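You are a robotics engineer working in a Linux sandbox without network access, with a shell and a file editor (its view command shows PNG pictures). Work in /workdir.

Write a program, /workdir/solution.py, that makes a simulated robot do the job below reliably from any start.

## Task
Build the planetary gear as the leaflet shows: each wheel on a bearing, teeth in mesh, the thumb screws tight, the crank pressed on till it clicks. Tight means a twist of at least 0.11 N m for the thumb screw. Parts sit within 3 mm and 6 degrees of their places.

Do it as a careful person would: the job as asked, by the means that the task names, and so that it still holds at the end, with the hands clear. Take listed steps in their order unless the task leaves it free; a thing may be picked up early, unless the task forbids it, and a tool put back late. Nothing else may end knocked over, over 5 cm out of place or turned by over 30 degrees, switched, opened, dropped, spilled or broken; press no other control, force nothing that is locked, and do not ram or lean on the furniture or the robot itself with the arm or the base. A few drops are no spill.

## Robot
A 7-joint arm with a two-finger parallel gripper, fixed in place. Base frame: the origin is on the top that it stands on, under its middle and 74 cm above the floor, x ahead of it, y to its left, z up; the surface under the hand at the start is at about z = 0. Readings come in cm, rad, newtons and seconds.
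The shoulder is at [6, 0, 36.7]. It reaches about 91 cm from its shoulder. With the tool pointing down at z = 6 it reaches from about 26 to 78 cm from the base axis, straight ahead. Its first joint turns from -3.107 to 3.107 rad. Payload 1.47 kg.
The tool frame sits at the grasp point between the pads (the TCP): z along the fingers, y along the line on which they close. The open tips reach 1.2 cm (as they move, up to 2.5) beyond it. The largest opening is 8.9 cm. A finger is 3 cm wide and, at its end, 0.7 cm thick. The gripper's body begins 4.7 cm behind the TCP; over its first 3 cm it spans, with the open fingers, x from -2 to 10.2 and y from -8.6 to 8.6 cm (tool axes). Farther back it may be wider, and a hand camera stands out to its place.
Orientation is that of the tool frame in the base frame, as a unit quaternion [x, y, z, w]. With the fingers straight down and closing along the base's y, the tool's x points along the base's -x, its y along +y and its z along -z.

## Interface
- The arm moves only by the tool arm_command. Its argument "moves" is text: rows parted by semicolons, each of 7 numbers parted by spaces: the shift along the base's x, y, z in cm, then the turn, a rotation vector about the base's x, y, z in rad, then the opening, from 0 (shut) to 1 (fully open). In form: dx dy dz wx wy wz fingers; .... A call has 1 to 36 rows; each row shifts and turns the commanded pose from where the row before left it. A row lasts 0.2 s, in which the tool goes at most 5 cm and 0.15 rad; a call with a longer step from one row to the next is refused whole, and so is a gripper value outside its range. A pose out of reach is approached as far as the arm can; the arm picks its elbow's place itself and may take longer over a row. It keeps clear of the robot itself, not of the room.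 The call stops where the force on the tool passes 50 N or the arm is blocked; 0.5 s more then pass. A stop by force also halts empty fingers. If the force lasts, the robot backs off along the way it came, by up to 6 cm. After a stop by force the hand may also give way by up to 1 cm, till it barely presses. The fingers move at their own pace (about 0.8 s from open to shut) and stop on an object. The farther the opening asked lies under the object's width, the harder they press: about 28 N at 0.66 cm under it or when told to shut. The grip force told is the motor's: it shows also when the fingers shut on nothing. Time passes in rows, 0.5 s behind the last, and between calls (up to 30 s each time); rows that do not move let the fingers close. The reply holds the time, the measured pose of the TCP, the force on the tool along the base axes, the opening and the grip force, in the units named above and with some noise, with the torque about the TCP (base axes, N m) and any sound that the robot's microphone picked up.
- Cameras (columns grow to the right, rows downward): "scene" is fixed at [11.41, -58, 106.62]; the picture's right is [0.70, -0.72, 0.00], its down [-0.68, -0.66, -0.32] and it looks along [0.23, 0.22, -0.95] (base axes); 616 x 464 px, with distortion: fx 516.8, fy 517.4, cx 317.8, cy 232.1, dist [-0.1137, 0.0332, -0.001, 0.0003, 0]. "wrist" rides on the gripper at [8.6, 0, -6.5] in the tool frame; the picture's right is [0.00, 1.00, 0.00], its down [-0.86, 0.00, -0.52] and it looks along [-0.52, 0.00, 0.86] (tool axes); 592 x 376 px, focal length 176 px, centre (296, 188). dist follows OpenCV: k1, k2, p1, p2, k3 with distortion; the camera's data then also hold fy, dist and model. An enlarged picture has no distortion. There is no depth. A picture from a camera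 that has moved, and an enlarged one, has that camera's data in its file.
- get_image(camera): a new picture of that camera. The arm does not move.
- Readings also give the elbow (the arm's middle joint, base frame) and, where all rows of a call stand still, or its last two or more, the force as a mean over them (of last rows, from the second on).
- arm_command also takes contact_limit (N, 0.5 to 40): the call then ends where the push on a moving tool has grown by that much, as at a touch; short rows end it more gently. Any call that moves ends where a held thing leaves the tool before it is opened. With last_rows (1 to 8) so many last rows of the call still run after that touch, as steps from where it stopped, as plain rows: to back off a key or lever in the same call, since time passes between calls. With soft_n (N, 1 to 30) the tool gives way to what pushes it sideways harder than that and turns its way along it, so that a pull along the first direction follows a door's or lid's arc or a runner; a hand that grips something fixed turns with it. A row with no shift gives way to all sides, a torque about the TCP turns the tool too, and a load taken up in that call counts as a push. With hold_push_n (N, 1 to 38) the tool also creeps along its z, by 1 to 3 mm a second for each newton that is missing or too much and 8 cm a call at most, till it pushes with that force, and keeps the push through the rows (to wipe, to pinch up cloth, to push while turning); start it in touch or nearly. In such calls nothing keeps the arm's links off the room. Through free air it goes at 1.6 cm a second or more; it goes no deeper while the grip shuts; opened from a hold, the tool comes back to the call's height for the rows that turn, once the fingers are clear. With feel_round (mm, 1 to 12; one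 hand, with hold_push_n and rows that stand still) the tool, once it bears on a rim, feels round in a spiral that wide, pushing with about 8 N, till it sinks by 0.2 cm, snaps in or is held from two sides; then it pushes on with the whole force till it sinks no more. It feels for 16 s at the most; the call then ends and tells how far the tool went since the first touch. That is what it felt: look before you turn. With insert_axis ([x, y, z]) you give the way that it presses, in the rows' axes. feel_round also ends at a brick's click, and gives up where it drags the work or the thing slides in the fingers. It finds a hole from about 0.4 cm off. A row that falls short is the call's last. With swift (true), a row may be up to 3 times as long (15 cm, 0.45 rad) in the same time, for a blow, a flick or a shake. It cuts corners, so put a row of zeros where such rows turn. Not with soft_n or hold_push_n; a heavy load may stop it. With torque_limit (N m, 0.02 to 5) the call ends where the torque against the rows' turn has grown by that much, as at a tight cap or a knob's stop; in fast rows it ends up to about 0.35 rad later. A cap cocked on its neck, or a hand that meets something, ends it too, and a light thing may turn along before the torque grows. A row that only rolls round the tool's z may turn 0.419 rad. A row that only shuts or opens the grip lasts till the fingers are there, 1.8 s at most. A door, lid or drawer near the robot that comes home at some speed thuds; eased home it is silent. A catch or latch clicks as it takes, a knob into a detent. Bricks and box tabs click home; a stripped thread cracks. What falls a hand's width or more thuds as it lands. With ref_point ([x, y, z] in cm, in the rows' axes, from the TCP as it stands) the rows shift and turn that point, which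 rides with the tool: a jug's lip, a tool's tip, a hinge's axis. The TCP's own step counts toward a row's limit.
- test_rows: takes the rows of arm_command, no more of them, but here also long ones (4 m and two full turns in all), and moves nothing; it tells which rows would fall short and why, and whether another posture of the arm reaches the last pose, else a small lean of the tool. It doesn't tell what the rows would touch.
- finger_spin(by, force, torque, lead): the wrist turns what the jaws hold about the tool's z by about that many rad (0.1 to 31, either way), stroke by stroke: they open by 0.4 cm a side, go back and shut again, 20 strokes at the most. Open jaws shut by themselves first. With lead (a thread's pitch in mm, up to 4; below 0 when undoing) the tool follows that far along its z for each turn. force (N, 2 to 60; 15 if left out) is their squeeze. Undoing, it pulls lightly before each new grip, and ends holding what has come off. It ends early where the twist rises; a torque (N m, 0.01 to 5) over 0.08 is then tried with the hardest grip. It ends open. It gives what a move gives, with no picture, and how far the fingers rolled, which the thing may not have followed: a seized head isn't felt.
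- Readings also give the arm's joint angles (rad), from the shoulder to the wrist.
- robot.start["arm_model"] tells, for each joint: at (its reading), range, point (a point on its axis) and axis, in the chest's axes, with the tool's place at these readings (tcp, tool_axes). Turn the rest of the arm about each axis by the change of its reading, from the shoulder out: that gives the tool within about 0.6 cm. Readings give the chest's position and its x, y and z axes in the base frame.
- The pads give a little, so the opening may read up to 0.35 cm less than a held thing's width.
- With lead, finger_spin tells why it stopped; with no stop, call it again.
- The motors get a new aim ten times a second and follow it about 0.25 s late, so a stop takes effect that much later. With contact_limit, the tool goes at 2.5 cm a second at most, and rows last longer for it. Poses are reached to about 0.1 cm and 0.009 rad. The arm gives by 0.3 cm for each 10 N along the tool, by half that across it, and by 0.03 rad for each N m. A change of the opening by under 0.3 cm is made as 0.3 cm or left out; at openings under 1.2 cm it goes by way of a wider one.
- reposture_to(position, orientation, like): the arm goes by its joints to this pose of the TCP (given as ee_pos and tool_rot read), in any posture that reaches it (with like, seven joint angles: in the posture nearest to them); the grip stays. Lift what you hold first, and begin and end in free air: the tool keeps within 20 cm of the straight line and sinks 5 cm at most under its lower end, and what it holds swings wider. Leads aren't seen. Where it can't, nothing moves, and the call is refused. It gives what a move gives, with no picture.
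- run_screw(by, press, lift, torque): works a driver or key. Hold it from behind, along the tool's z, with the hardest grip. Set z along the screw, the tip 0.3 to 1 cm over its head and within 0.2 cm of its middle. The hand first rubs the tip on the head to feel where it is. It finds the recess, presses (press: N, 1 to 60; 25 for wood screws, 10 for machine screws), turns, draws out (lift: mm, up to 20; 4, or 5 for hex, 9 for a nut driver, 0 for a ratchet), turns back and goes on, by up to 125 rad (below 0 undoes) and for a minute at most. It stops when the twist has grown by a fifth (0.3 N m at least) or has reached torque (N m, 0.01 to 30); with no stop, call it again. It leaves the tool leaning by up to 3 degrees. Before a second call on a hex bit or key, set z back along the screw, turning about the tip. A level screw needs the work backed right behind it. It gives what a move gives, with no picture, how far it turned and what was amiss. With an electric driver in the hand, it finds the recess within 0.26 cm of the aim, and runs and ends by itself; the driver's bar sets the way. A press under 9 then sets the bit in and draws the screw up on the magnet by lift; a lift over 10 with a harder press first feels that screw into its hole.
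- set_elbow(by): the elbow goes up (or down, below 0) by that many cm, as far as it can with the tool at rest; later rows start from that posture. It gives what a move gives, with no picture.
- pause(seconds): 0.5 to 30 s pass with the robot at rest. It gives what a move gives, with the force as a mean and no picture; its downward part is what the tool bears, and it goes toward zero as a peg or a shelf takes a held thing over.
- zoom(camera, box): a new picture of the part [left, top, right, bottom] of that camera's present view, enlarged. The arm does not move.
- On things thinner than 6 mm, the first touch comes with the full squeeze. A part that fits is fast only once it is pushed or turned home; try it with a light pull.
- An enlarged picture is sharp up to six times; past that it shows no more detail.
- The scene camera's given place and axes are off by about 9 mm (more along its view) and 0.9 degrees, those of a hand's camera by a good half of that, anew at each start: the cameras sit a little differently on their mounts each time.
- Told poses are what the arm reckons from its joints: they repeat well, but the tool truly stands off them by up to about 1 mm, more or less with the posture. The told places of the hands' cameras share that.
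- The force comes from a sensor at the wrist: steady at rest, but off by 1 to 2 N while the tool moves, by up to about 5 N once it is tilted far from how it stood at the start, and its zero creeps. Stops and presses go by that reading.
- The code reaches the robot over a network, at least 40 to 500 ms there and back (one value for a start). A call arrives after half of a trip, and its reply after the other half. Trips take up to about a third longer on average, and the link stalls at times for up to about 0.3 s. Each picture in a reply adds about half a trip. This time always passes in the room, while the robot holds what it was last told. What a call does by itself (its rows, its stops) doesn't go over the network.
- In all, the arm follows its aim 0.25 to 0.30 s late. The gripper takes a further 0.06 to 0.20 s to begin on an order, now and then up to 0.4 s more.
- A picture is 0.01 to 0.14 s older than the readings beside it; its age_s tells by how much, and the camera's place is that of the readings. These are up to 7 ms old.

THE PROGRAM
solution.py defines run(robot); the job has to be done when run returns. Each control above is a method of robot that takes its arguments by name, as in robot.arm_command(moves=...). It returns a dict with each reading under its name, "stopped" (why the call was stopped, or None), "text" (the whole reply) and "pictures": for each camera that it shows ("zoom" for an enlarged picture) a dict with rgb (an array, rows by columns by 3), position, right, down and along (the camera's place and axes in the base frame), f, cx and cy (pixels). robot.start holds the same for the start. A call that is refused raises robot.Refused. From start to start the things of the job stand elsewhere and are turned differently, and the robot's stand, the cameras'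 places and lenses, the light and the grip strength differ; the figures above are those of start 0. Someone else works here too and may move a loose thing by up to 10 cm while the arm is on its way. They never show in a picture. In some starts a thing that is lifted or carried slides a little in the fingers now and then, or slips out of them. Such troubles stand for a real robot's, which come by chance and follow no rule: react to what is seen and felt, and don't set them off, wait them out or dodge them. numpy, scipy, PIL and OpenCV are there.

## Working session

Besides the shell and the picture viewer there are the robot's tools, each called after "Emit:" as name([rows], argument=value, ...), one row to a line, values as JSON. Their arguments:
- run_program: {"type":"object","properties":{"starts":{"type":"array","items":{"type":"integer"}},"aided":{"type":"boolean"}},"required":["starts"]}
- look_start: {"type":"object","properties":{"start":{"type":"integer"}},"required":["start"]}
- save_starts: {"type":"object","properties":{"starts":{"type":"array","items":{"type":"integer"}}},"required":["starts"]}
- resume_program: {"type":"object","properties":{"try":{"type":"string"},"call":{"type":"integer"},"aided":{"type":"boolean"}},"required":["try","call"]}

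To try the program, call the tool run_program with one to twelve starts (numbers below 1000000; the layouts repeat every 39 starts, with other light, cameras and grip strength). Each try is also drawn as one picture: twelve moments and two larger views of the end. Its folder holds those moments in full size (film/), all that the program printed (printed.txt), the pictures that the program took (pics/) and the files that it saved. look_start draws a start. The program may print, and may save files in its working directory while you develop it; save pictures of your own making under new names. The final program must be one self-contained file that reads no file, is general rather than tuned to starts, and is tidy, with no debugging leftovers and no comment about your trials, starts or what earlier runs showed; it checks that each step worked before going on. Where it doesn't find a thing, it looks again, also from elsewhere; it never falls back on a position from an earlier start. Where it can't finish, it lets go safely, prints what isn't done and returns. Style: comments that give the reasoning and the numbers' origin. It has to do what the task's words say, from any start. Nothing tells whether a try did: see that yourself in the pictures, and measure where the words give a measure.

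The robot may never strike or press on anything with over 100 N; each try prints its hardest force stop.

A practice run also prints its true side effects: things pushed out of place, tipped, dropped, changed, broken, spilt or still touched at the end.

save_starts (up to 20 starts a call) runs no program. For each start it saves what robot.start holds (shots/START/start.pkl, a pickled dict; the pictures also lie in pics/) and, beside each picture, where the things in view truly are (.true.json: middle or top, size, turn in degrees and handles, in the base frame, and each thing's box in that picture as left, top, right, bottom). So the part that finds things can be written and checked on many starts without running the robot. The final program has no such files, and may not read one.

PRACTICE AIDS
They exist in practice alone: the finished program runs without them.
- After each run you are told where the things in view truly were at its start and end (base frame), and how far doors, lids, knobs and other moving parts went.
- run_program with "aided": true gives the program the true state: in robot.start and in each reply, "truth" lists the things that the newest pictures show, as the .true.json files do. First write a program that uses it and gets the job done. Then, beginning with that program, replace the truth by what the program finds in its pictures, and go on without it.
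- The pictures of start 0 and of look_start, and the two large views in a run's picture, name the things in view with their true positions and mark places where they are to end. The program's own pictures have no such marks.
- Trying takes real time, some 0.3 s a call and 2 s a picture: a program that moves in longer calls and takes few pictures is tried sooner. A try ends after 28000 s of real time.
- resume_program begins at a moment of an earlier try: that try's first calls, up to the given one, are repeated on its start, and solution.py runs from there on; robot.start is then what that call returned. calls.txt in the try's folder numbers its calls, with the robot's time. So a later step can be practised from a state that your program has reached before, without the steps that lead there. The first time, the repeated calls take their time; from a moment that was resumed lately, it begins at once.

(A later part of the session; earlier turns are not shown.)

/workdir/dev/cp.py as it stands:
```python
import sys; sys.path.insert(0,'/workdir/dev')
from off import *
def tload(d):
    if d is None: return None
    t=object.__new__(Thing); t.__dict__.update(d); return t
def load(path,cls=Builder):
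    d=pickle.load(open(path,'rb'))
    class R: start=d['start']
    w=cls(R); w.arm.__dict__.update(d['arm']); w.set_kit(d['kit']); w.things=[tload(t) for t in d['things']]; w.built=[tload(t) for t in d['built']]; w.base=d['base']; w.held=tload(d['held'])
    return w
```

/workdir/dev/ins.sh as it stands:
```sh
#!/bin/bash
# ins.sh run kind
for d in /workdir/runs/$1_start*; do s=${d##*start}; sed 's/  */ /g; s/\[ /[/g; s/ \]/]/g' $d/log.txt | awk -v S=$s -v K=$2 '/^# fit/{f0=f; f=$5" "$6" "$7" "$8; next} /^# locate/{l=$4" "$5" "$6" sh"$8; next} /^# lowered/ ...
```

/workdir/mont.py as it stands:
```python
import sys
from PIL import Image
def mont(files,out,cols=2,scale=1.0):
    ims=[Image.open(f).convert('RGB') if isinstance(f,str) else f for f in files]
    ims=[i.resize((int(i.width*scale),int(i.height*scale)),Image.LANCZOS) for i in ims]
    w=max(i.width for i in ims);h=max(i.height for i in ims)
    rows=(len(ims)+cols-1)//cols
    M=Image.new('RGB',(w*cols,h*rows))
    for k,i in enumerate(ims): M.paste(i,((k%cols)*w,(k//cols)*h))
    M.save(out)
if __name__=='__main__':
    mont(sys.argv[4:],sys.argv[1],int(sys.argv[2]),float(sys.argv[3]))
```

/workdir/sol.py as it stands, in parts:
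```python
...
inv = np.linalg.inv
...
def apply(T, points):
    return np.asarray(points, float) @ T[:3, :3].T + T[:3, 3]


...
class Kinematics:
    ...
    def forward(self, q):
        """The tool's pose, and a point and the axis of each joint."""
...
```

View /workdir/v/a.png

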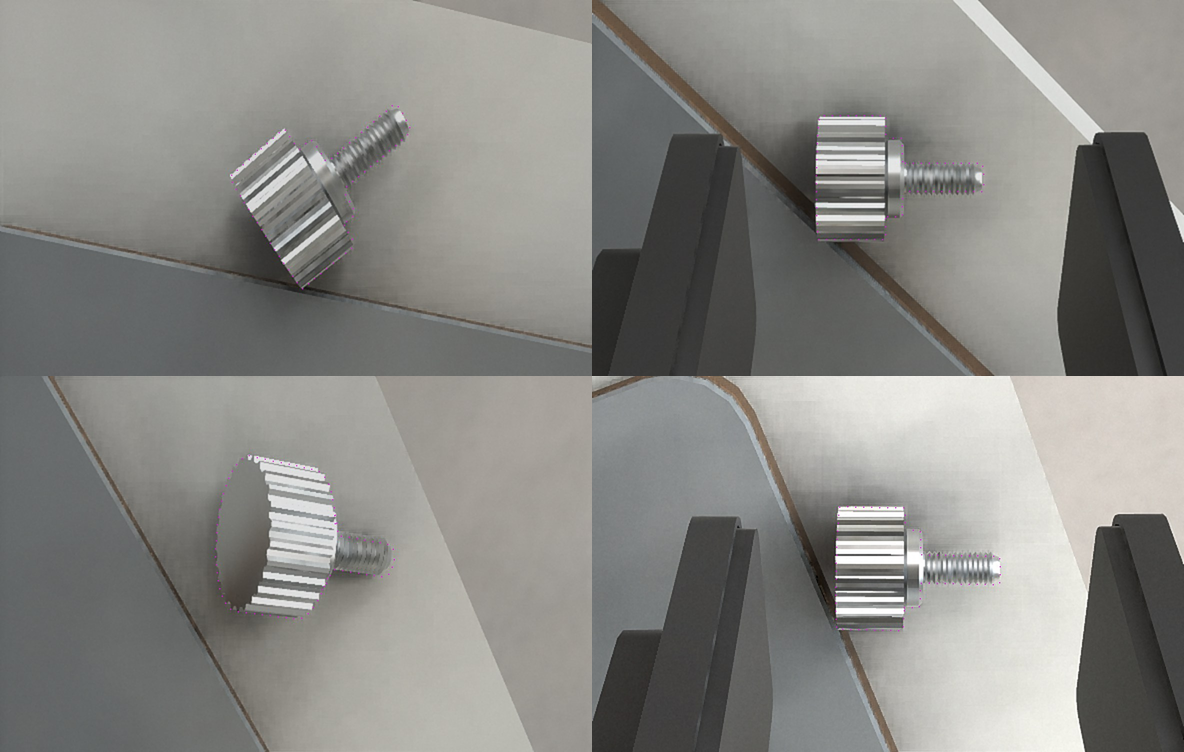

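```bash
cd /workdir; python3 mont.py v/a.png 2 0.5 runs/017_start13/fit465.jpg runs/017_start15/loc679.jpg; python3 - <<'E'
import sys,re; sys.path.insert(0,'dev')
from cp import *
w=load('runs/017_start15/cp_14.pkl')
for l in open('runs/017_start15/log.txt'):
    m=re.match(r'(\d+) (\w+).* q\[(.*?)\]',l)
    if m and 635<=int(m[1])<=679:
        q=np.array(m[3].split(),float); T,p,a=w.arm.kin.forward(q); print(m[1],m[2],q,np.round(apply(inv(w.kit),T[:3,3]),1),'wrist',np.round(apply(inv(w.kit),p[5]),1),np.round(apply(inv(w.kit),p[6]),1))
E
```

```text
635 arm_com [-0.1  0.3 -0.7  2.3  0.4  0.6  1.2] [ 2.   5.9 16. ] wrist [-6.4  7.5 40.4] [ 1.3  5.4 31. ]
636 arm_com [-0.1  0.3 -0.7  2.3  0.4  0.6  1.2] [ 2.   5.9 16. ] wrist [-6.4  7.5 40.4] [ 1.3  5.4 31. ]
637 arm_com [ 0.3  0.5 -0.8  2.4  0.7  0.5  2.3] [-3.6 14.3  9. ] wrist [-10.8  17.5  33.6] [-3.5 14.9 23.9]
638 arm_com [ 0.4  0.3 -1.   2.4  0.5  0.6  2.5] [-1.8 13.7 15.7] wrist [-10.   14.6  40.2] [-2.2 13.3 30.7]
639 repostu [-0.5  0.2 -0.   2.4  0.   0.6  2.8] [-4.5 18.2 14. ] wrist [-10.4  16.5  39.1] [-3.6 18.4 29. ]
640 arm_com [-0.5  0.2 -0.   2.4  0.   0.6  2.8] [-4.5 18.2 14. ] wrist [-10.4  16.5  39.1] [-3.6 18.4 29. ]
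641 arm_com [-0.5  0.3 -0.   2.4  0.   0.4  2.8] [-2.1 18.9 11.2] wrist [-10.3  16.5  35.6] [-2.6 18.7 26.2]
643 arm_com [-0.6  0.1 -0.1  2.7  0.1  0.3  2.7] [-8.8  9.3 11.4] wrist [-17.4   8.8  35.8] [-9.4  9.  26.4]
645 arm_com [-0.6  0.1 -0.1  2.7  0.1  0.3  2.7] [-8.8  9.3 11.4] wrist [-17.4   8.8  35.8] [-9.4  9.  26.4]
646 repostu [-0.6  0.2 -0.   2.7  0.   0.3 -0.7] [-11.9  12.6   8. ] wrist [-18.   11.4  33.1] [-11.1  12.7  22.9]
647 arm_com [-0.6  0.2 -0.1  2.7  0.1  0.2 -0.7] [-8.9  8.8  8.8] wrist [-17.6   8.8  33.1] [-9.6  8.8 23.7]
649 arm_com [-0.6  0.3 -0.   2.7  0.1  0.2 -0.8] [-12.4  12.3   5.3] wrist [-18.5  11.4  30.4] [-11.5  12.1  20.3]
650 arm_com [-0.6  0.4 -0.   2.7  0.1  0.1 -0.8] [-13.1  11.9   2.8] wrist [-19.2  11.2  27.8] [-12.2  11.9  17.7]
651 arm_com [-0.6  0.4 -0.   2.7  0.1  0.1 -0.8] [-13.1  11.9   2.8] wrist [-19.2  11.2  27.8] [-12.2  11.9  17.7]
652 arm_com [-0.6  0.3 -0.   2.7  0.1  0.1 -0.8] [-9.9 12.5  6.1] wrist [-18.5  11.4  30.4] [-10.5  12.2  21.1]
653 arm_com [-0.6  0.8 -0.3  1.7  0.3  0.7  0.1] [14.3  1.6  7.2] wrist [ 7.3  4.1 31.9] [14.5  1.9 22.2]
654 arm_com [-0.6  0.8 -0.3  1.7  0.3  0.7  0.1] [14.3  1.6  7.2] wrist [ 7.3  4.1 31.9] [14.5  1.9 22.2]
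656 arm_com [-0.6  0.8 -0.2  1.7  0.3  0.6  0.1] [16.4  7.3  7.1] wrist [ 7.2  8.1 31.2] [15.4  6.9 22. ]
657 arm_com [-0.6  0.9 -0.2  1.7  0.3  0.6  0.1] [13.2  6.7  1.3] wrist [ 6.4  7.9 26.2] [13.6  6.5 16.3]
658 arm_com [-0.6  0.9 -0.2  1.7  0.3  0.6  0.1] [13.2  6.7  1.3] wrist [ 6.4  7.9 26.2] [13.6  6.5 16.3]
659 arm_com [-0.6  0.8 -0.3  1.7  0.3  0.6  0.1] [16.7  1.   8.1] wrist [ 7.3  4.1 31.9] [15.4  1.7 23. ]
660 arm_com [-0.6  0.8 -0.3  1.7  0.3  0.6  0.1] [16.7  1.   8.1] wrist [ 7.3  4.1 31.9] [15.4  1.7 23. ]
661 arm_com [-0.4  0.5 -0.3  2.1  0.3  0.6  0.1] [ 5.5 11.1 10.6] wrist [-1.5 11.5 35.5] [ 5.8 10.7 25.6]
663 arm_com [-0.5  0.7 -0.3  1.8  0.3  0.7  0.1] [12.6  7.3  9.4] wrist [ 5.4  8.7 34.2] [12.8  7.3 24.4]
665 arm_com [-0.5  0.7 -0.3  1.8  0.3  0.7  0.1] [12.6  7.3  9.4] wrist [ 5.4  8.7 34.2] [12.8  7.3 24.4]
666 repostu [-0.5  0.7 -0.3  1.8  0.3  0.7  2.7] [12.6  7.3  9.4] wrist [ 5.4  8.7 34.2] [12.8  7.3 24.4]
667 arm_com [ 0.2  1.5 -1.3  2.1 -0.7 -0.9  1.9] [15.1  5.5  9.1] wrist [-2.4  2.1 27.8] [ 4.5  8.  19.5]
668 arm_com [ 0.3  1.4 -1.3  2.2 -0.9 -0.8  1.9] [10.6  6.2  8.5] wrist [-4.3  4.6 29.5] [ 1.4  9.6 19.9]
669 repostu [-0.8  0.5  0.   2.  -2.4  0.3  2.6] [16.7  5.6 16.5] wrist [ 1.2  5.9 37.2] [ 5.5  8.8 26. ]
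670 arm_com [-0.8  0.5  0.   2.  -2.4  0.3  2.6] [16.7  5.6 16.5] wrist [ 1.2  5.9 37.2] [ 5.5  8.8 26. ]
671 arm_com [-0.9  0.7  0.1  2.  -2.5  0.4  2.7] [13.3  4.8  6. ] wrist [ 0.4  5.4 28.3] [ 3.2  8.  16.6]
673 arm_com [-0.9  0.7  0.1  2.  -2.5  0.4  2.7] [13.3  4.8  6. ] wrist [ 0.4  5.4 28.3] [ 3.2  8.  16.6]
674 arm_com [-0.9  0.8  0.1  2.  -2.5  0.4  2.7] [9.9 5.2 0.4] wrist [-0.7  5.5 23.9] [ 1.   8.2 12. ]
675 arm_com [-0.9  0.8  0.1  2.  -2.5  0.4  2.7] [9.9 5.2 0.4] wrist [-0.7  5.5 23.9] [ 1.   8.2 12. ]
676 arm_com [-0.9  0.7  0.1  2.  -2.5  0.4  2.7] [13.3  4.8  6. ] wrist [ 0.4  5.4 28.3] [ 3.2  8.  16.6]
677 arm_com [-1.7  0.5  0.3  2.1  0.6  1.1  0.7] [-4.3 -6.4 13.8] wrist [ -9.8 -19.3  35.5] [ -5.2 -17.1  24.3]
```

View /workdir/v/a.png

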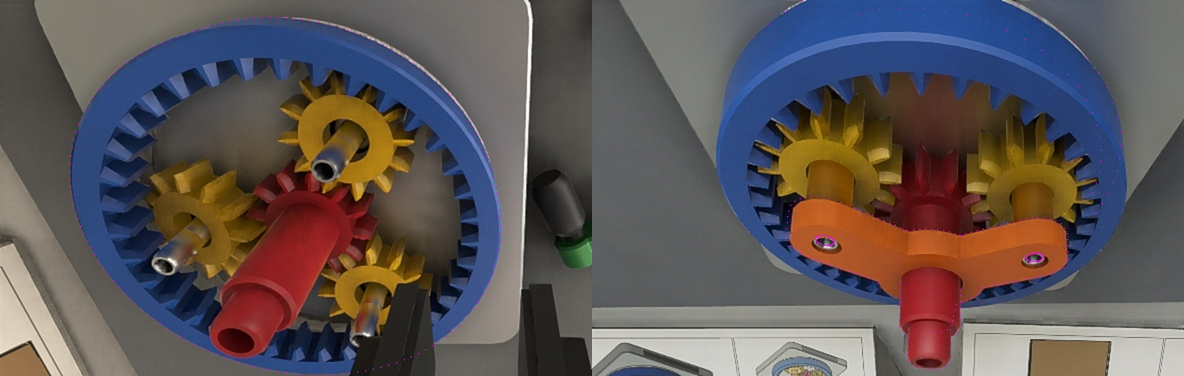

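```bash
cd /workdir; dev/ins.sh 017 bearing | cut -c1-260; echo; dev/ins.sh 017 crank | cut -c1-260
```

```text
0 fit 0.82 [0. -0.07 0.07 (0.86 [0.09 -0.07 -0.01) loc [-0. 0. -0.] sh0.95 | L2.89 s[-0.01 0. -0.01] W2.64
0 fit 0.86 [0. -0.01 -0.03 (0.88 [-0.01 -0.01 -0.02) loc [0.01 0. -0.01] sh0.81 | L3.4 s[-0.01 0.01 -0.01] W3.35
0 fit 0.82 [0. -0.01 0. (0.83 [0.04 -0.01 -0.03) loc [-0.01 -0.01 0.01] sh0.98 | L3.38 s[-0.04 -0.02 -0.04] W3.06
0 fit 0.86 [-0. -0.06 -0.05 (0.86 [-0.01 -0.06 -0.03) loc [0.02 0.02 0.01] sh0.9 | L3.36 s[-0.04 0.14 -0.12] W3.23
10 fit 0.8 [0. -0.1 0.03 (0.82 [0.06 -0.09 -0.03) loc [-0.02 -0.01 0.01] sh0.97 | L2.7 s[-0.01 0. -0.01] W2.69
10 fit 0.71 [0. -0. -0.12 (0.71 [-0.02 -0. -0.11) loc [0.02 -0.03 -0.02] sh0.85 | L3.34 s[0. -0.02 -0.01] W2.98
10 fit 0.81 [0. -0.04 -0.01 (0.83 [0.07 -0.03 -0.07) loc [0.01 0.06 -0.01] sh0.98 | L3.39 s[-0.04 0. 0.] W3.37
10 fit 0.8 [0. -0.08 -0.03 (0.81 [0.04 -0.07 -0.06) loc [-0.01 -0.03 -0.02] sh0.96 | L3.33 s[-0.01 -0.01 -0.01] W3.32
13 fit 0.82 [0. -0.06 0.03 (0.82 [0.07 -0.06 -0.03) loc [0. 0.01 0.] sh0.98 | L2.83 s[-0.01 0. -0.01] W2.48
13 fit 0.85 [0. -0.02 0.03 (0.86 [0.05 -0.03 -0.02) loc [-0.03 0.01 -0.03] sh0.94 | L3.52 s[-0.01 0.02 -0.01] L3.51 s[0. 0.01 -0.01] L3.47 s[0.01 0.02 -0.01] L3.47 W3.46
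13 fit 0.71 [0. -0.03 0.09 (0.74 [0.08 -0.03 0.02) loc [0.02 0.01 -0.] sh0.98 | L3.45 s[-0.01 0.02 -0.01] L3.42 s[-0.03 0.04 0.] L3.39 s[-0.01 0. -0.01] W3.37
13 fit 0.86 [0. 0.04 -0. (0.88 [0.03 0.04 -0.03) loc [0.02 -0.01 0.01] sh1.0 | L3.47 s[-0.12 0.05 -0.12] W3.32
15 fit 0.84 [0. -0.06 -0.04 (0.84 [0. -0.06 -0.04) loc [-0. 0. -0.02] sh0.94 | L2.84 s[0. 0. 0.] W2.83
15 fit 0.77 [0. -0.01 0.04 (0.73 [0.07 -0.01 -0.02) loc [0.02 -0. -0.01] sh0.83 | L3.45 s[-0.01 0.01 -0.01] L3.44 s[-0.01 0.01 -0.01] L3.4 s[0. 0.02 0.01] W3.4
15 fit 0.83 [0. 0.05 -0. (0.84 [0.01 0.05 -0.01) loc [-0.01 -0.02 -0.] sh0.96 | L3.49 s[-0.15 0.08 -0.08] W3.37
15 fit 0.77 [0. 0.02 -0.01 (0.77 [0.05 0.02 -0.06) loc [0.01 -0.01 -0.01] sh0.93 | L3.51 s[0.01 0.01 -0.01] L3.48 s[0. 0.01 -0.01] L3.48 s[0. 0.02 0.] L3.47 W3.49
17 fit 0.83 [0. 0.01 0.05 (0.84 [0.06 0.01 -0.) loc [-0.01 -0.01 0.] sh0.95 | L2.83 s[0. 0. -0.01] W2.36
17 fit 0.86 [0. -0.01 0.07 (0.82 [0.04 -0.01 0.04) loc [-0.01 -0.03 -0.03] sh0.83 | L3.43 s[-0.01 0.02 -0.01] L3.42 s[0.03 0.03 -0.01] W3.41
17 fit 0.73 [0. -0.02 -0.02 (0.74 [0.04 -0.02 -0.06) loc [0.02 -0.01 -0.01] sh0.96 | L3.56 s[0. 0.09 -0.16] W2.48
17 fit 0.8 [0. 0.02 -0.02 (0.83 [0.05 0.02 -0.06) loc [-0.01 0.02 0.01] sh0.93 | L3.46 s[0. 0.02 0.] L3.48 s[-0.02 0. -0.01] L3.47 s[-0.01 0.01 -0.01] L3.47 W3.47
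19 fit 0.84 [0.01 -0.02 0.04 (0.84 [0.09 -0.02 -0.04) loc [-0.01 -0. 0.02] sh0.94 | L2.92 s[0. 0.02 -0.01] L2.9 s[-0.01 0.01 -0.01] L2.88 s[0. 0.01 -0.01] W2.77
19 fit 0.81 [0. 0.01 0.06 (0.76 [0.04 0.01 0.03) loc [-0. -0.01 0.01] sh0.82 | L3.4 s[-0.01 0. -0.01] W3.02
19 fit 0.73 [0. 0.02 0.02 (0.75 [0.06 0.02 -0.03) loc [0.04 -0.01 -0.04] sh0.98 | L3.41 s[0.01 0.01 -0.01] W3.4
19 fit 0.81 [0. 0. -0.04 (0.82 [0.03 0. -0.07) loc [-0.03 -0.02 -0.01] sh0.98 | L3.44 s[0. 0.03 0.] L3.45 s[0. 0.01 -0.01] L3.43 s[-0.02 0.01 0.] L3.43 W3.44
2 fit 0.81 [0. -0.06 -0.05 (0.81 [0.01 -0.06 -0.06) loc [0.01 -0.01 -0.01] sh0.92 | L2.8 s[0.01 0.02 -0.01] W2.79
2 fit 0.82 [0. -0.02 -0. (0.84 [0.02 -0.02 -0.02) loc [-0. -0.01 -0.01] sh0.83 | L3.44 s[-0.01 0.02 -0.01] L3.42 s[0. 0.01 -0.01] W3.4
2 fit 0.69 [0.01 -0.02 0.1 (0.74 [0.12 -0.02 -0.01) loc [0. -0.01 -0.01] sh0.97 | L3.66 s[-0.02 -0.06 0.] L3.65 s[-0.05 -0.16 -0.03] L3.63 s[0.02 -0.02 -0.01] L3.64 W3.63
2 fit 0.75 [0. -0.03 0.05 (0.76 [0.06 -0.02 -0.01) loc [-0.02 0.01 0.02] sh0.98 | L3.51 s[0.03 0.01 -0.05] L3.46 s[0. 0.02 -0.01] L3.39 s[0.02 0.04 0.] W3.38
2 fit 0.88 [0. -0.03 0.02 (0.88 [0.02 -0.03 0.01) loc [-0. 0. 0.03] sh0.95 | L3.45 s[0.01 0.16 -0.16] W3.18
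3 fit 0.87 [0. -0.09 0.02 (0.87 [0.05 -0.09 -0.02) loc [0.01 -0. -0.01] sh0.95 | L2.86 s[-0.01 0. -0.01] W2.82
3 fit 0.82 [0.01 -0.01 0.1 (0.83 [0.12 -0. 0.) loc [0.02 0.02 0.01] sh0.98 | L3.7 s[-0.01 -0.04 0.] L3.69 s[-0.07 -0.18 0.01] L3.69 s[0.05 0.06 -0.08] L3.61 W3.61
4 fit 0.82 [0. -0.09 0.05 (0.85 [0.09 -0.09 -0.05) loc [0.02 0.03 -0.01] sh0.94 | L2.88 s[-0.01 0.05 -0.01] W2.79
4 fit 0.88 [0. -0.01 0.03 (0.89 [0.03 -0.01 0.01) loc [-0.03 -0.02 -0.02] sh0.75 | L3.51 s[-0.02 0.02 -0.01] L3.5 s[0. 0.01 -0.01] L3.42 s[0. 0.01 -0.01] W3.41
4 fit 0.8 [0. -0.03 0.07 (0.84 [0.07 -0.03 -0.) loc [0. 0. -0.01] sh0.96 | L3.42 s[-0.02 0. -0.01] W3.34
4 fit 0.81 [0. -0.12 -0.05 (0.85 [0.06 -0.11 -0.11) loc [0.05 -0.01 -0.01] sh0.91 | L3.58 s[0.05 -0.04 0.] L3.59 s[0.15 0.06 -0.16] L3.43 s[-0.02 -0.01 -0.02] W3.4
45 fit 0.83 [0. 0. 0.04 (0.83 [0.02 0. 0.03) loc [0.01 -0.03 0.] sh0.95 | L3.05 s[0. -0.01 -0.01] L3.0 s[-0.02 0. 0.] L3.0 s[-0.02 -0.01 -0.01] L2.99 W2.99
45 fit 0.81 [0. 0.03 0.02 (0.82 [0.03 0.03 -0.01) loc [-0.39 0.07 0.] sh0.96 | L2.78 s[0. 0.01 0.] W2.78
45 fit 0.71 [0. -0.02 0.05 (0.71 [0.06 -0.02 -0.) loc [-0.01 0. -0.02] sh0.95 | L3.46 s[-0.02 -0.01 -0.01] L3.37 s[-0.02 -0.01 -0.01] W3.3
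45 fit 0.71 [0. 0.01 0. (0.72 [0.03 0.01 -0.02) loc [0.02 -0.02 -0.03] sh0.97 | L3.27 s[-0.01 -0.01 -0.01] W3.22
45 fit 0.85 [0. -0. 0.04 (0.86 [0.06 -0. -0.01) loc [0.05 0.05 0.02] sh0.97 | L3.38 s[-0.01 0. -0.01] W3.36
51 fit 0.74 [0. -0. -0.01 (0.76 [0.01 -0. -0.01) loc [-0.01 0.01 0.] sh0.92 | L3.12 s[0.01 -0.02 0.] L3.11 s[0. -0.03 -0.01] L3.09 s[-0.01 -0.03 -0.01] L3.08 W3.08
51 fit 0.75 [0. 0.03 0.12 (0.75 [0.07 0.03 0.06) loc [-0.27 0.04 0.01] sh0.92 | L2.97 s[-0.01 -0.01 0.] L2.96 s[0. -0.02 0.] L2.95 s[-0.01 -0.03 -0.01] L2.94 W2.94
51 fit 0.77 [0. 0.01 0.04 (0.8 [0.05 0. -0.) loc [-0.01 -0.02 -0.] sh0.99 | L3.33 s[0. -0.02 -0.01] W3.29
51 fit 0.74 [0. 0.01 0.05 (0.75 [0.04 0.01 0.01) loc [0.01 -0.01 0.01] sh0.97 | L3.41 s[0. -0.01 -0.01] W3.25
51 fit 0.8 [0. -0.06 0.1 (0.8 [0.09 -0.05 0.02) loc [-0.04 0.02 -0.02] sh0.95 | L3.45 s[0. -0.01 -0.01] L3.44 s[0. 0. -0.01] L3.41 s[0.04 -0.06 0.] W3.4
8 fit 0.83 [0. -0.03 0.14 (0.85 [0.01 -0.03 0.12) loc [0.02 0.01 -0.] sh0.99 | L3.02 s[-0.18 -0.05 -0.18] W2.66
8 fit 0.75 [-0. -0.01 -0.04 (0.75 [-0.01 -0.01 -0.03) loc [0.03 -0.02 -0.03] sh0.81 | L3.39 s[-0.01 -0.01 -0.03] W3.33
8 fit 0.75 [0. 0.01 0.07 (0.75 [0.02 0.01 0.05) loc [0.03 -0.01 0.01] sh0.97 | L3.46 s[-0.12 0.03 -0.11] W3.31
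8 fit 0.74 [0. -0.05 0.08 (0.8 [0.08 -0.05 0.01) loc [0.01 -0.01 -0.02] sh0.95 | L3.46 s[0. 0. -0.01] L3.42 s[-0.01 0. 0.] L3.41 s[-0.03 0. -0.02] W3.38

0 fit 0.76 [-0.01 -0.03 -0.1 (0.89 [-0.06 -0.02 -0.05) loc [-0.08 -0.06 -0.] sh0.81 | L1.14 s[-0.11 0.08 -0.32] W0.14
13 fit 0.84 [-0. -0.01 0.05 (0.86 [0. -0. 0.05) loc [-0.06 -0. -0.01] sh0.92 | L0.33 s[-0.04 0. -0.08] W0.24
17 fit 0.68 [-0.01 -0.02 -0.01 (0.78 [-0.07 -0.02 0.04) loc [-0.05 -0.02 -0.01] sh0.92 | L0.18 W0.14
19 fit 0.71 [-0.01 0.02 0.01 (0.8 [-0.05 0.02 0.04) loc [-0.03 -0.06 -0.01] sh0.89 | L1.21 s[-0.12 0.1 -0.29] W0.2
2 fit 0.64 [-0.01 -0.04 0.03 (0.85 [-0.07 -0.03 0.08) loc [-0.07 -0.07 -0.] sh0.87 | L0.14 W0.13
4 fit 0.81 [-0.01 -0. -0. (0.83 [-0.03 0. 0.02) loc [-0.07 -0.02 -0.] sh0.87 | L0.24 s[0. 0. -0.03] W0.1
51 fit 0.8 [-0.13 -0.01 0.13 (0.57 [0.04 -0.04 0.) loc [-0.01 0.02 -0.02] sh0.93 | L0.27 s[0.01 -0.05 -0.01] W0.25
8 fit 0.79 [-0.01 -0.02 -0. (0.83 [-0.04 -0.02 0.02) loc [-0.09 -0.02 -0.] sh0.9 | L1.23 s[0.03 -0.02 -0.01] L1.22 s[-0.03 0. -0.01] L1.24 s[-0.05 0.03 -0.01] L1.24 W1.23
```

```bash
cd /workdir; dev/ins.sh 017 spacer | cut -c1-250; echo; for d in runs/017_start*; do s=${d##*start}; sed 's/  */ /g; s/\[ /[/g; s/ \]/]/g' $d/log.txt | awk -v S=$s '/^# fit.*screw/{f0=f; f=$5" "$6" "$7" "$8; next} /^# locate/{if(n){print S,"fit",f,"("f0")","taps",n,t; n=0}; next} /^# tap/{n++; t=$3" "$4" d"$8}'; done
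```

```text
0 fit 0.69 [0.01 0.03 -0.14 (0.62 [0.03 0.03 -0.16) loc [-0. 0.02 -0.] sh0.87 | L2.69 s[-0.1 -0.05 -0.18] L-0.2 W-0.21
0 fit 1.0 [0. -0.05 -0.01 (0.98 [0.04 -0.05 -0.04) loc [-0.01 0.02 -0.02] sh0.93 | L0.03 W0.03
0 fit 0.7 [-0. 0.02 0.01 (0.7 [-0.01 0.02 0.02) loc [-0.02 -0. 0.01] sh0.91 | L0.0 W-0.01
10 fit 1.0 [0. -0.03 0.04 (1.0 [0.03 -0.03 0.02) loc [-0.01 0.01 -0.01] sh0.99 | L0.06 W0.06
10 fit 1.0 [0. -0.01 -0.04 (1.0 [0. -0.01 -0.04) loc [0.01 -0.02 -0.01] sh0.98 | L-0.05 W-0.05
10 fit 0.82 [0. 0. -0.1 (0.82 [-0. 0. -0.1) loc [-0. 0.01 -0.01] sh0.92 | L1.96 s[-0.02 0.02 -0.17] L-0.1 W-0.1
13 fit 1.0 [-0. 0. -0.01 (1.0 [-0.02 0. 0.01) loc [0.05 -0.02 0.02] sh0.91 | L-0.07 W-0.07
13 fit 1.0 [0. 0. 0.02 (1.0 [0.04 0. -0.01) loc [-0.02 -0.01 0.] sh0.92 | L-0.04 W-0.04
13 fit 0.93 [0. 0.02 0.06 (0.93 [0.06 0.01 0.01) loc [0.02 0. -0.01] sh0.9 | L2.02 s[0. 0.02 -0.15] L1.15 s[0.02 0.05 -0.17] L0.57 s[0.01 0. -0.26] L0.37 s[-0.03 0.05 -0.14] L0.15 W-0.02
15 fit 0.96 [0. -0.05 -0. (0.96 [0.01 -0.04 -0.01) loc [-0.05 0.04 -0.01] sh0.96 | L0.03 W0.02
15 fit 0.99 [0. -0.03 -0.05 (0.99 [0.02 -0.03 -0.07) loc [0.03 -0.01 -0.] sh0.97 | L-0.01 W-0.01
15 fit 0.96 [0. -0.05 0. (0.98 [0.01 -0.05 -0.) loc [-0.02 -0.01 0.01] sh0.92 | L0.12 W0.1
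17 fit 0.69 [0.01 0.03 -0.19 (0.64 [0.05 0.03 -0.22) loc [-0.02 0. -0.01] sh0.87 | L2.7 s[-0.02 -0.06 -0.27] L2.23 s[-0.03 0. -0.22] L1.74 s[-0.04 0.09 -0.25] L1.48 s[-0.06 0.12 -0.15] L1.32 W-0.22
17 fit 1.0 [-0. -0.02 0.03 (1.0 [-0. -0.02 0.03) loc [-0.22 0.14 -0.] sh0.89 | L0.25 s[-0.05 -0.02 -0.2] L-0.04 W-0.04
17 fit 0.94 [-0. -0.03 0. (0.94 [-0.01 -0.03 0.01) loc [-0.04 -0.02 0.] sh0.97 | L-0.03 W-0.04
19 fit 0.65 [0.01 0.07 -0.14 (0.67 [0.11 0.06 -0.22) loc [0.01 0.01 -0.01] sh0.93 | L1.78 s[-0.03 0. -0.15] L1.59 s[0.01 0.01 -0.15] L1.2 s[-0.03 -0.02 -0.19] L0.52 s[-0.02 0.03 -0.21] L0.27 s[-0.08 0.13 -0.21] L-0.17 W-0.17
19 fit 0.99 [0. 0.04 0.01 (0.97 [-0. 0.03 0.01) loc [-0.19 0.07 -0.] sh0.97 | L1.05 s[-0.02 0.03 -0.29] L-0.08 W-0.08
19 fit 0.7 [0. 0.03 -0. (0.71 [0. 0.03 -0.) loc [-0.01 0.01 -0.01] sh0.98 | L-0.02 W-0.02
2 fit 1.0 [0. 0.01 0.03 (1.0 [0.08 0.01 -0.03) loc [-0.01 0.03 0.01] sh0.93 | L1.3 s[0. 0.02 -0.17] L0.87 s[-0.02 -0.04 -0.2] L0.54 s[0.02 0.05 -0.25] L0.1 W0.09
2 fit 1.0 [0. -0.04 -0.01 (1.0 [0.03 -0.04 -0.04) loc [-0.03 0.02 0.] sh0.98 | L0.51 s[-0.01 0.03 -0.17] L0.07 W-0.03
2 fit 0.97 [0. -0.01 -0.03 (0.97 [0.02 -0.01 -0.05) loc [-0.01 -0.01 -0.01] sh0.94 | L-0.03 W-0.03
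4 fit 0.91 [0.01 0.03 -0.28 (0.88 [0.08 0.02 -0.32) loc [0.02 0.01 -0.04] sh0.93 | L2.72 s[-0.1 -0.01 -0.24] L2.3 s[-0.04 0.01 -0.22] L1.27 s[-0.05 0.06 -0.23] L1.12 s[-0.03 0.09 -0.18] L0.72 s[-0.05 0.13 -0.16] L0.03 W-0.24
4 fit 1.0 [0. -0. 0. (1.0 [0.04 -0. -0.04) loc [-0.08 -0.01 0.01] sh0.87 | L2.95 s[-0.09 0.04 -0.2] L0.05 W0.05
4 fit 1.0 [0. -0.02 -0.06 (1.0 [0. -0.01 -0.06) loc [-0.01 0.01 -0.] sh0.94 | L-0.06 W-0.06
45 fit 0.73 [0.01 0.03 -0.13 (0.73 [0.08 0.03 -0.19) loc [-0.03 0.03 0.02] sh0.88 | L1.68 s[-0.03 -0.01 -0.18] L1.44 s[-0.01 0.01 -0.1] L1.26 s[-0.07 0. -0.2] L0.63 s[-0.17 0.06 -0.13] L0.04 W-0.17
45 fit 1.0 [0. 0.02 0.01 (1.0 [0.02 0.02 -0.01) loc [-0.17 0.09 0.02] sh0.66 | L-0.07 W-0.08
45 fit 0.78 [-0. 0.01 -0.05 (0.78 [-0.02 0.01 -0.03) loc [-0.03 0.09 -0.02] sh0.96 | L-0.06 W-0.07
51 fit 1.0 [-0. 0.06 -0.05 (1.0 [-0. 0.06 -0.05) loc [-0. 0.01 0.01] sh1.0 | L-0.05 W-0.05
51 fit 1.0 [0. 0.03 0.03 (1.0 [0.03 0.03 0.) loc [-0.03 -0.02 0.] sh0.96 | L0.03 W0.01
51 fit 0.81 [-0. 0.03 -0.2 (0.81 [-0.05 0.03 -0.15) loc [0.03 0.01 -0.02] sh0.94 | L-0.12 W-0.12
8 fit 0.75 [0.01 0.05 -0.25 (0.72 [0.06 0.05 -0.29) loc [0.03 0. -0.02] sh0.96 | L2.7 s[-0.08 -0.03 -0.15] L1.68 s[-0.07 0.03 -0.16] L1.42 s[-0.04 0.04 -0.1] L1.24 s[-0.09 0.04 -0.16] L1.01 s[-0.1 0. -0.18] L0.38 W-0.22
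8 fit 0.97 [0. -0. -0.04 (0.97 [0. 0. -0.04) loc [-0.22 0.13 0.01] sh0.89 | L-0.13 W-0.13
8 fit 0.83 [-0. 0.04 -0.13 (0.82 [-0.02 0.05 -0.11) loc [-0.02 -0.02 -0.02] sh0.91 | L0.09 W-0.18

0 fit 0.53 [-0. -0.04 -0.18 (0.16 [-0.08 -0.08 -0.78) taps 11 [-0.15 -0.09] d0.84
0 fit 0.7 [0. 0.04 -0.02 (0.71 [0.07 0.04 -0.03) taps 1 [0. 0.] d0.53
0 fit 0.82 [0.01 0.06 -0.26 (0.82 [0.04 0.05 -0.27) taps 3 [0.1 0.] d0.6
10 fit 0.7 [0. 0.02 -0.12 (0.71 [0.1 0.04 -0.15) taps 1 [0. 0.] d0.55
10 fit 0.81 [-0. 0.04 -0.2 (0.81 [-0.02 0.04 -0.2) taps 4 [-0.05 0.09] d0.73
13 fit 0.53 [0.01 -0.03 -0.07 (-0.02 [-0.1 -0.02 -0.92) taps 1 [0. 0.] d0.61
13 fit 0.86 [0.01 0.09 -0.25 (0.87 [0.07 0.08 -0.25) taps 2 [-0.1 0.] d0.59
13 fit 0.64 [-0. -0.04 -0.15 (0.64 [0.01 -0.03 -0.14) taps 3 [0.1 0.] d0.64
15 fit 0.77 [0. 0.05 -0.13 (0.79 [0.16 0.04 -0.12) taps 1 [0. 0.] d0.61
15 fit 0.68 [0.01 0.04 -0.07 (0.73 [0.18 0.04 -0.05) taps 3 [0.1 0.] d0.6
17 fit 0.58 [0. 0.01 -0.04 (0.02 [-0.06 -0.01 -0.89) taps 1 [0. 0.] d0.59
17 fit 0.72 [0. 0.06 -0.05 (0.73 [0.1 0.06 -0.06) taps 12 [0.15 0.09] d0.58
17 fit 0.72 [-0. -0.04 -0.18 (0.73 [-0.06 -0.03 -0.17) taps 1 [0. 0.] d0.66
19 fit 0.65 [0.01 0.08 -0.02 (0.67 [0.15 0.08 -0.02) taps 3 [0.1 0.] d0.59
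19 fit 0.61 [-0. 0.05 -0.2 (0.63 [0.17 0.04 -0.1) taps 1 [0. 0.] d0.7
19 fit 0.62 [-0. 0.05 -0.14 (0.14 [0.03 0.04 -0.68) taps 1 [0. 0.] d0.71
2 fit 0.7 [0. 0.04 -0.03 (0.71 [0.12 0.02 -0.04) taps 1 [0. 0.] d0.59
2 fit 0.7 [0.01 0.02 -0.23 (0.72 [0.13 0.02 -0.22) taps 1 [0. 0.] d0.63
2 fit 0.74 [0. 0.01 -0.04 (0.75 [0.12 0.02 -0.04) taps 3 [0.1 0.] d0.56
4 fit 0.75 [0.01 -0.07 -0.32 (0.77 [0.08 -0.02 -0.33) taps 1 [0. 0.] d0.63
4 fit 0.54 [-0. 0.01 -0.16 (0.04 [0.03 -0.02 -0.87) taps 3 [0.1 0.] d0.74
4 fit 0.78 [0. -0. -0.13 (0.79 [0.11 0. -0.16) taps 2 [-0.1 0.] d0.6
45 fit 0.45 [0. -0. -0.01 (0.08 [0. -0.03 -1.39) taps 1 [0. 0.] d0.62
45 fit 0.63 [0.01 0.03 -0.07 (0.63 [0.08 0.03 -0.06) taps 38 [0.3 0.17] d0.44
51 fit 0.52 [0. 0.07 -0.03 (-0.13 [-0.08 0.01 -0.91) taps 1 [0. 0.] d0.57
51 fit 0.54 [0.01 -0.13 0.01 (0.16 [0.05 0.02 -1.23) taps 2 [-0.1 0.] d0.61
51 fit 0.84 [0.01 0.04 -0.11 (0.85 [0.09 0.04 -0.06) taps 3 [0.1 0.] d0.65
8 fit 0.64 [0.01 0.01 -0.11 (0.69 [0.22 0.01 -0.1) taps 1 [0. 0.] d0.57
8 fit 0.76 [0. 0.06 -0.03 (0.76 [0.03 0.06 -0.03) taps 3 [0.1 0.] d0.55
8 fit 0.66 [0. 0.02 -0.17 (0.66 [0.03 0.02 -0.17) taps 3 [0.1 0.] d0.67
```

```bash
cd /workdir; for d in runs/017_start*; do s=${d##*start}; sed 's/  */ /g; s/\[ /[/g; s/ \]/]/g' $d/log.txt | awk -v S=$s '/^# fit/{f=$0; next} /^# picked/{p=$0} /^# lowered/{n++} /^# worked/{if($3=="spacer"&&n>2)print S,n,f,p; n=0}'; done; python3 mont.py v/a.png 2 0.5 $(grep -B12 -m1 "worked spacer" runs/017_start8/log.txt >/dev/null; for s in 8 4; do n=$(awk '/^# fit.*spacer/{f=$3} /^# worked spacer/{print f; exit}' runs/017_start$s/log.txt); echo runs/017_start$s/fit$n.jpg; done)
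```

```text
13 5 # fit 582 spacer 0.93 [0. 0.02 0.06 0. -0.03 0.] # picked spacer 1.27 [0.06 0. -0.02 0. 0. -0.]
17 5 # fit 546 spacer 0.69 [0.01 0.03 -0.19 0. -0.07 -0.] # picked spacer 1.28 [-0.02 -0. 0.05 -0. -0. 0.]
19 6 # fit 519 spacer 0.65 [0.01 0.07 -0.14 -0. -0.09 -0.] # picked spacer 1.29 [0.02 -0. -0.02 -0. -0. 0.]
2 4 # fit 488 spacer 1.0 [0. 0.01 0.03 0. -0.04 0.] # picked spacer 1.29 [0.03 0. -0.01 -0. -0. 0.01]
4 6 # fit 524 spacer 0.91 [0.01 0.03 -0.28 0. -0.1 0.] # picked spacer 1.29 [-0.03 -0. -0.02 0. 0. 0.]
45 5 # fit 534 spacer 0.73 [0.01 0.03 -0.13 -0. -0.08 -0.] # picked spacer 1.29 [-0.01 0. 0.02 0. -0. 0.]
8 6 # fit 482 spacer 0.75 [0.01 0.05 -0.25 -0. -0.09 -0.] # picked spacer 1.28 [-0.03 0. 0. -0. 0. -0.]
```

View /workdir/v/a.png

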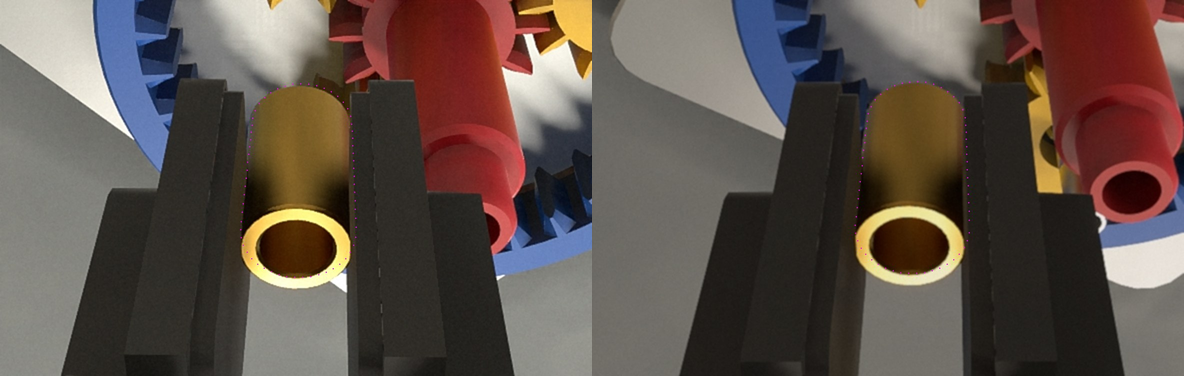

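```bash
cd /workdir; for k in planet sun ring carrier; do echo $k; dev/ins.sh 017 $k | sed 's/ (.*|/ |/' | cut -c1-190; done; grep -h "^# pressed" runs/017_start*/log.txt | awk '{printf "%s ", $3}'
```

```text
planet
0 fit 0.88 [0.02 -0.02 -0.04 | L0.45 s[-0.09 0.05 -0.23] W-0.04
0 fit 0.99 [0.01 -0.01 0.18 | L-0.07 W-0.07
0 fit 0.86 [0. -0.08 -0.07 | L-0.03 W-0.03
10 fit 0.99 [0. 0. -0.03 | L-0.01 W-0.01
10 fit 0.98 [0.01 0.02 0.01 | L0.05 W0.05
10 fit 0.89 [0.01 0.03 0.04 | L0.03 W0.03
13 fit 0.99 [0.15 0.01 -0.12 | L-0.01 W-0.02
13 fit 0.98 [0.01 0.01 -0.09 | L-0.05 W-0.05
13 fit 0.81 [0. 0. -0.02 | L-0.02 W-0.02
15 fit 0.86 [-0.01 -0.03 -0.01 | L-0.05 W-0.05
15 fit 0.93 [0. 0. 0.22 | L0.13 W0.14
15 fit 0.9 [0.01 0.01 -0.01 | L0.37 s[0. 0.03 -0.33] W0.03
17 fit 0.98 [0.12 -0.02 -0.06 | L-0.06 W-0.06
17 fit 0.97 [0.01 0.01 -0.03 | L0.02 W0.01
17 fit 0.9 [0.01 0.04 0. | L0.63 s[-0.02 -0.03 -0.31] W0.03
19 fit 0.99 [0.01 0.03 -0.02 | L0.01 W0.01
19 fit 0.98 [0.01 0.03 -0.06 | L-0.04 W-0.04
19 fit 0.82 [0. 0. -0.03 | L0.01 W0.01
2 fit 0.99 [0.02 -0.02 0.04 | L0.03 W0.03
2 fit 0.8 [0.01 -0.01 0. | L0.02 W0.02
2 fit 0.88 [-0. 0.05 -0.08 | L-0.06 W-0.06
4 fit 0.88 [0.02 -0.01 0.02 | L0.02 W0.02
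4 fit 0.92 [0.01 -0.02 -0.02 | L0.01 W-0.0
4 fit 0.8 [0.01 0.01 0.32 | L0.24 s[0. 0. -0.01] W0.21
45 fit 1.0 [0.02 -0.03 -0.02 | L0.02 W0.02
45 fit 0.77 [0.02 -0.02 0.01 | L0.0 W0.0
45 fit 0.9 [0. 0.01 0.05 | L0.08 W0.08
51 fit 0.97 [-0.01 0.05 0.36 | L0.47 s[0. -0.1 -0.13] W0.31
51 fit 0.98 [0. 0.04 -0.04 | L0.22 s[-0.01 -0.04 -0.27] W-0.04
51 fit 0.86 [0.01 -0.01 -0.06 | L-0.04 W-0.02
8 fit 0.99 [0.03 0.02 -0. | L0.03 W0.03
8 fit 0.98 [0.02 -0.06 -0.01 | L0.06 W0.0
8 fit 0.85 [-0.01 0.02 -0.08 | L0.49 s[-0.1 -0.05 -0.28] W-0.1
sun
0 fit 0.81 [-0. -0.02 -0.35 | L2.08 s[-0.1 -0.01 -0.31] L0.34 s[-0.02 0.05 -0.31] W-0.24
10 fit 0.98 [0. 0.02 -0.02 | L-0.07 W-0.07
13 fit 0.96 [0. 0.01 -0.04 | L-0.02 W-0.02
15 fit 0.85 [0. 0. -0.02 | L1.5 s[-0.05 0.06 -0.23] L-0.07 W-0.07
17 fit 0.85 [-0. -0.02 -0.12 | L2.12 s[-0.09 0.01 -0.33] L-0.18 W-0.18
19 fit 0.81 [0. 0.03 -0. | L0.63 s[-0.01 -0.01 -0.28] W0.01
2 fit 0.93 [0. -0.05 -0.04 | L-0.07 W-0.07
4 fit 0.84 [0. 0.03 0.02 | L0.52 s[-0.04 0.02 -0.38] W-0.06
45 fit 0.87 [0. -0.03 -0.08 | L0.52 s[-0.04 0.01 -0.25] W-0.07
51 fit 0.99 [0. 0.03 0.01 | L-0.01 W0.0
8 fit 0.99 [0. -0.03 -0.04 | L-0.08 W-0.08
ring
0 fit 0.94 [0. -0.12 -0.14 | L1.14 s[-0.06 0.11 -0.16] L0.95 s[-0.04 -0.02 -0.22] L-0.11 W-0.11
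10 fit 0.97 [0. -0.08 -0.12 | L-0.06 W-0.07
13 fit 0.93 [0. -0.09 -0.04 | L1.07 s[-0.06 0.15 -0.19] L0.16 W0.04
13 fit 0.94 [0. -0.07 -0. | L0.01 W-0.01
15 fit 0.98 [0. -0.08 -0.11 | L-0.03 W-0.03
17 fit 0.96 [0. -0.08 -0.02 | L1.0 s[-0.08 0.09 -0.14] L-0.02 W-0.02
19 fit 0.95 [0. -0.04 -0.03 | L0.85 s[-0.02 0.11 -0.21] L0.01 W0.02
2 fit 0.96 [-0. 0.09 -0.03 | L-0.02 W-0.02
4 fit 1.0 [0. -0.11 -0.03 | L0.01 W0.0
45 fit 0.99 [0. -0.05 -0.03 | L0.68 s[-0.1 0.02 -0.18] L0.36 s[-0.08 -0.05 -0.2] L0.02 W0.02
51 fit 0.98 [0. 0.09 -0.05 | L0.01 W-0.01
8 fit 0.95 [0. 0.07 -0.04 | L1.07 s[-0.12 0.06 -0.28] L-0.05 W-0.05
carrier
0 fit 0.94 [-0.03 -0.02 -0.13 | L0.59 s[-0.07 0.02 -0.16] L-0.09 W-0.1
10 fit 0.85 [0. -0.01 0.02 | L0.03 W0.03
13 fit 0.93 [0.02 -0.01 -0. | L0.71 s[-0.09 0.01 -0.16] L-0.0 W-0.0
15 fit 0.96 [0.01 0.02 -0.11 | L-0.06 W-0.06
17 fit 0.93 [-0. -0.01 -0.12 | L0.03 W0.01
19 fit 0.98 [-0.01 0.03 -0.03 | L-0.03 W-0.04
2 fit 0.97 [-0.01 -0.01 0.01 | L0.0 W0.0
4 fit 0.87 [0.03 -0.03 -0.04 | L0.71 s[-0.04 0.02 -0.22] L0.04 W0.01
45 fit 0.95 [-0. -0.02 -0.06 | L0.53 s[-0.06 -0.03 -0.24] L-0.06 W-0.07
51 fit 0.92 [-0.02 0. 0.02 | L-0.02 W-0.02
8 fit 0.93 [-0. -0.03 -0.04 | L-0.05 W-0.06
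-0.06 -0.03 -0.03 -0.06 -0.03 -0.01 -0.03 -0.14 0.05 0.04 0.03 -0.03 0.01 0.05 0.05 0.04 -0.11 -0.04 -0.03 -0.02 -0.04 0.02 -0.04 -0.04 -0.15 0.02 0.05 0.04 0.03 0.01 0.05 0.06 0.06 -0.06 -0.02 -0.02 0.01 -0.04 0.01 -0.03 -0.0 -0.09 0.06 -0.02 -0.06 -0.01 -0.02 -0.0 -0.0 0.0 -0.14 0.06 0.03 0.05 0.03 0.01 -0.01 0.01 0.03 -0.09 0.04 0.02 -0.06 -0.05 -0.03 -0.06 -0.05 -0.02 -0.04 -0.16 -0.02 0.05 0.03 0.04 0.03 0.04 0.02 0.07 -0.07 0.01 0.03 -0.01 0.03 -0.0 0.01 0.02 -0.09 0.07 -0.02 -0.03 -0.08 -0.04 -0.01 -0.01 -0.02 -0.15 
```

```bash
cd /workdir; n=$(grep -n "CHECKPOINT 14" runs/017_start17/log.txt | cut -d: -f1); sed -n $((n-42)),$((n))p runs/017_start17/log.txt | grep -v "^# fit"| cut -c1-170 | head -32; cat dev/ed.py
```

```text
# head 731 0.69 [0.03 0.03 6.14]
732 arm_com 1  t984.2 [35.17 -32.78 11.37] F[0.2 0.5 0.7] T[-0.05 0.04 0.0] o2.53 g0.1 q[-1.1 0.3 0.2 2.4 -0.2 0.5 -1.3]  
733 arm_com 1  t985.0 [35.07 -32.84 11.36] F[0.0 0.4 0.5] T[-0.05 0.01 -0.01] o2.53 g0.1 q[-1.1 0.3 0.2 2.4 -0.2 0.5 -1.3]  
734 arm_com 1  t985.8 [35.12 -32.87 11.51] F[-0.1 0.3 0.2] T[-0.04 -0.01 -0.01] o2.53 g0.1 q[-1.1 0.3 0.2 2.4 -0.2 0.5 -1.3]  
735 arm_com 3 {'contact_limit': 4} t987.0 [35.12 -32.76 10.3] F[0.2 0.6 0.5] T[-0.06 0.05 0.0] o2.53 g0.1 q[-1.1 0.3 0.2 2.4 -0.2 0.5 -1.2]  
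736 finger_ 1 {'by': 31 'torque': 0.16 'lead': 0.8} t1049.5 [35.04 -32.8 10.01] F[0.0 0.6 0.4] T[-0.07 0.02 0.0] o2.79 g0.1 q[0.1 0.6 -0.9 2.3 0.8 0.6 2.9] fingers rolled
737 zoom
# head 737 0.72 [ 0.08 -0.03  5.72]
# spun  20.6 7
738 finger_ 1 {'by': 31 'torque': 0.16 'lead': 0.8} t1100.9 [35.28 -33.3 10.78] F[-0.5 0.4 1.8] T[-0.16 0.08 -0.01] o8.89 g0.2 q[-0.4 0.4 -0.4 2.3 0.3 0.5 0.1] stopped: t
739 zoom
# head 739 0.18 [-0.04 -0.02  5.14]
# spun the force on the tool changed by as much as was asked; the commanded pose is now the measured one 3.14 2
# TROUBLE the screw has got away from the fingers
740 arm_com 3  t1102.5 [35.17 -33.2 14.92] F[0.1 0.6 0.2] T[-0.08 0.03 -0.01] o8.89 g0.1 q[-0.4 0.2 -0.5 2.3 0.2 0.6 0.1]  
741 arm_com 1  t1103.3 [35.17 -33.19 14.88] F[0.0 0.7 0.0] T[-0.08 0.02 0.0] o8.89 g0.1 q[-0.4 0.2 -0.5 2.3 0.2 0.6 0.1]  
742 arm_com 9  t1105.7 [8.81 -33.8 21.57] F[0.3 0.8 0.3] T[-0.11 0.06 0.0] o8.89 g0.0 q[-0.8 -0.3 -0.7 2.7 -0.3 0.8 -0.4]  
743 zoom
744 arm_com 6  t1108.8 [20.77 -45.01 21.42] F[0.3 0.6 0.2] T[-0.07 0.06 -0.01] o8.89 g0.0 q[-0.7 0.2 -0.6 2.2 0.1 0.8 -0.5]  
745 zoom
746 arm_com 6  t1111.8 [37.98 -28.43 21.47] F[-0.1 0.6 0.1] T[-0.08 0.01 0.01] o8.89 g0.1 q[-0.4 0.0 -0.4 2.4 0.0 0.8 0.1]  
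747 zoom
748 arm_com 5  t1113.8 [27.25 -16.44 21.35] F[0.0 0.9 0.0] T[-0.12 0.02 0.0] o8.89 g0.1 q[-0.4 -0.6 -0.2 2.9 -0.2 0.8 0.5]  
749 zoom
# survey 4 [('cra', 6, -18, 0.9), ('scr', -11, -15, 0.4), ('scr', -16, -15, 1.7), ('scr', -6, 6, 1.4), ('scr', 2, -19, 1.4), ('scr', -4, -8, 1.4)]
750 arm_com 1  t1115.6 [27.32 -16.46 21.94] F[0.1 0.6 0.2] T[-0.07 0.02 0.0] o8.89 g0.0 q[-0.4 -0.6 -0.2 2.9 -0.2 0.8 0.5]  
751 arm_com 1  t1117.0 [27.33 -16.46 21.93] F[0.0 0.7 0.2] T[-0.09 0.01 0.0] o2.68 g0.0 q[-0.4 -0.6 -0.2 2.9 -0.2 0.8 0.5]  
752 arm_com 15  t1120.7 [35.09 -32.78 14.02] F[-0.1 0.6 0.5] T[-0.08 0.0 0.0] o2.68 g0.0 q[-0.4 0.3 -0.4 2.4 0.2 0.6 -1.5]  
753 zoom
# locate 753 [ 0.12 -0.89  0.01] 0.03 0.58
754 zoom
# head 754 0.73 [0.02 0.08 5.95]
def sub(path, old, new, count=1):
    s=open('/workdir/'+path).read()
    assert s.count(old)>=1, (path, old[:70])
    open('/workdir/'+path,'w').write(s.replace(old,new) if count==0 else s.replace(old,new,count))
def between(path, a, b, new):
    s=open('/workdir/'+path).read(); i=s.index(a); j=s.index(b,i) if b else len(s)
    open('/workdir/'+path,'w').write(s[:i]+new+s[j:])
```

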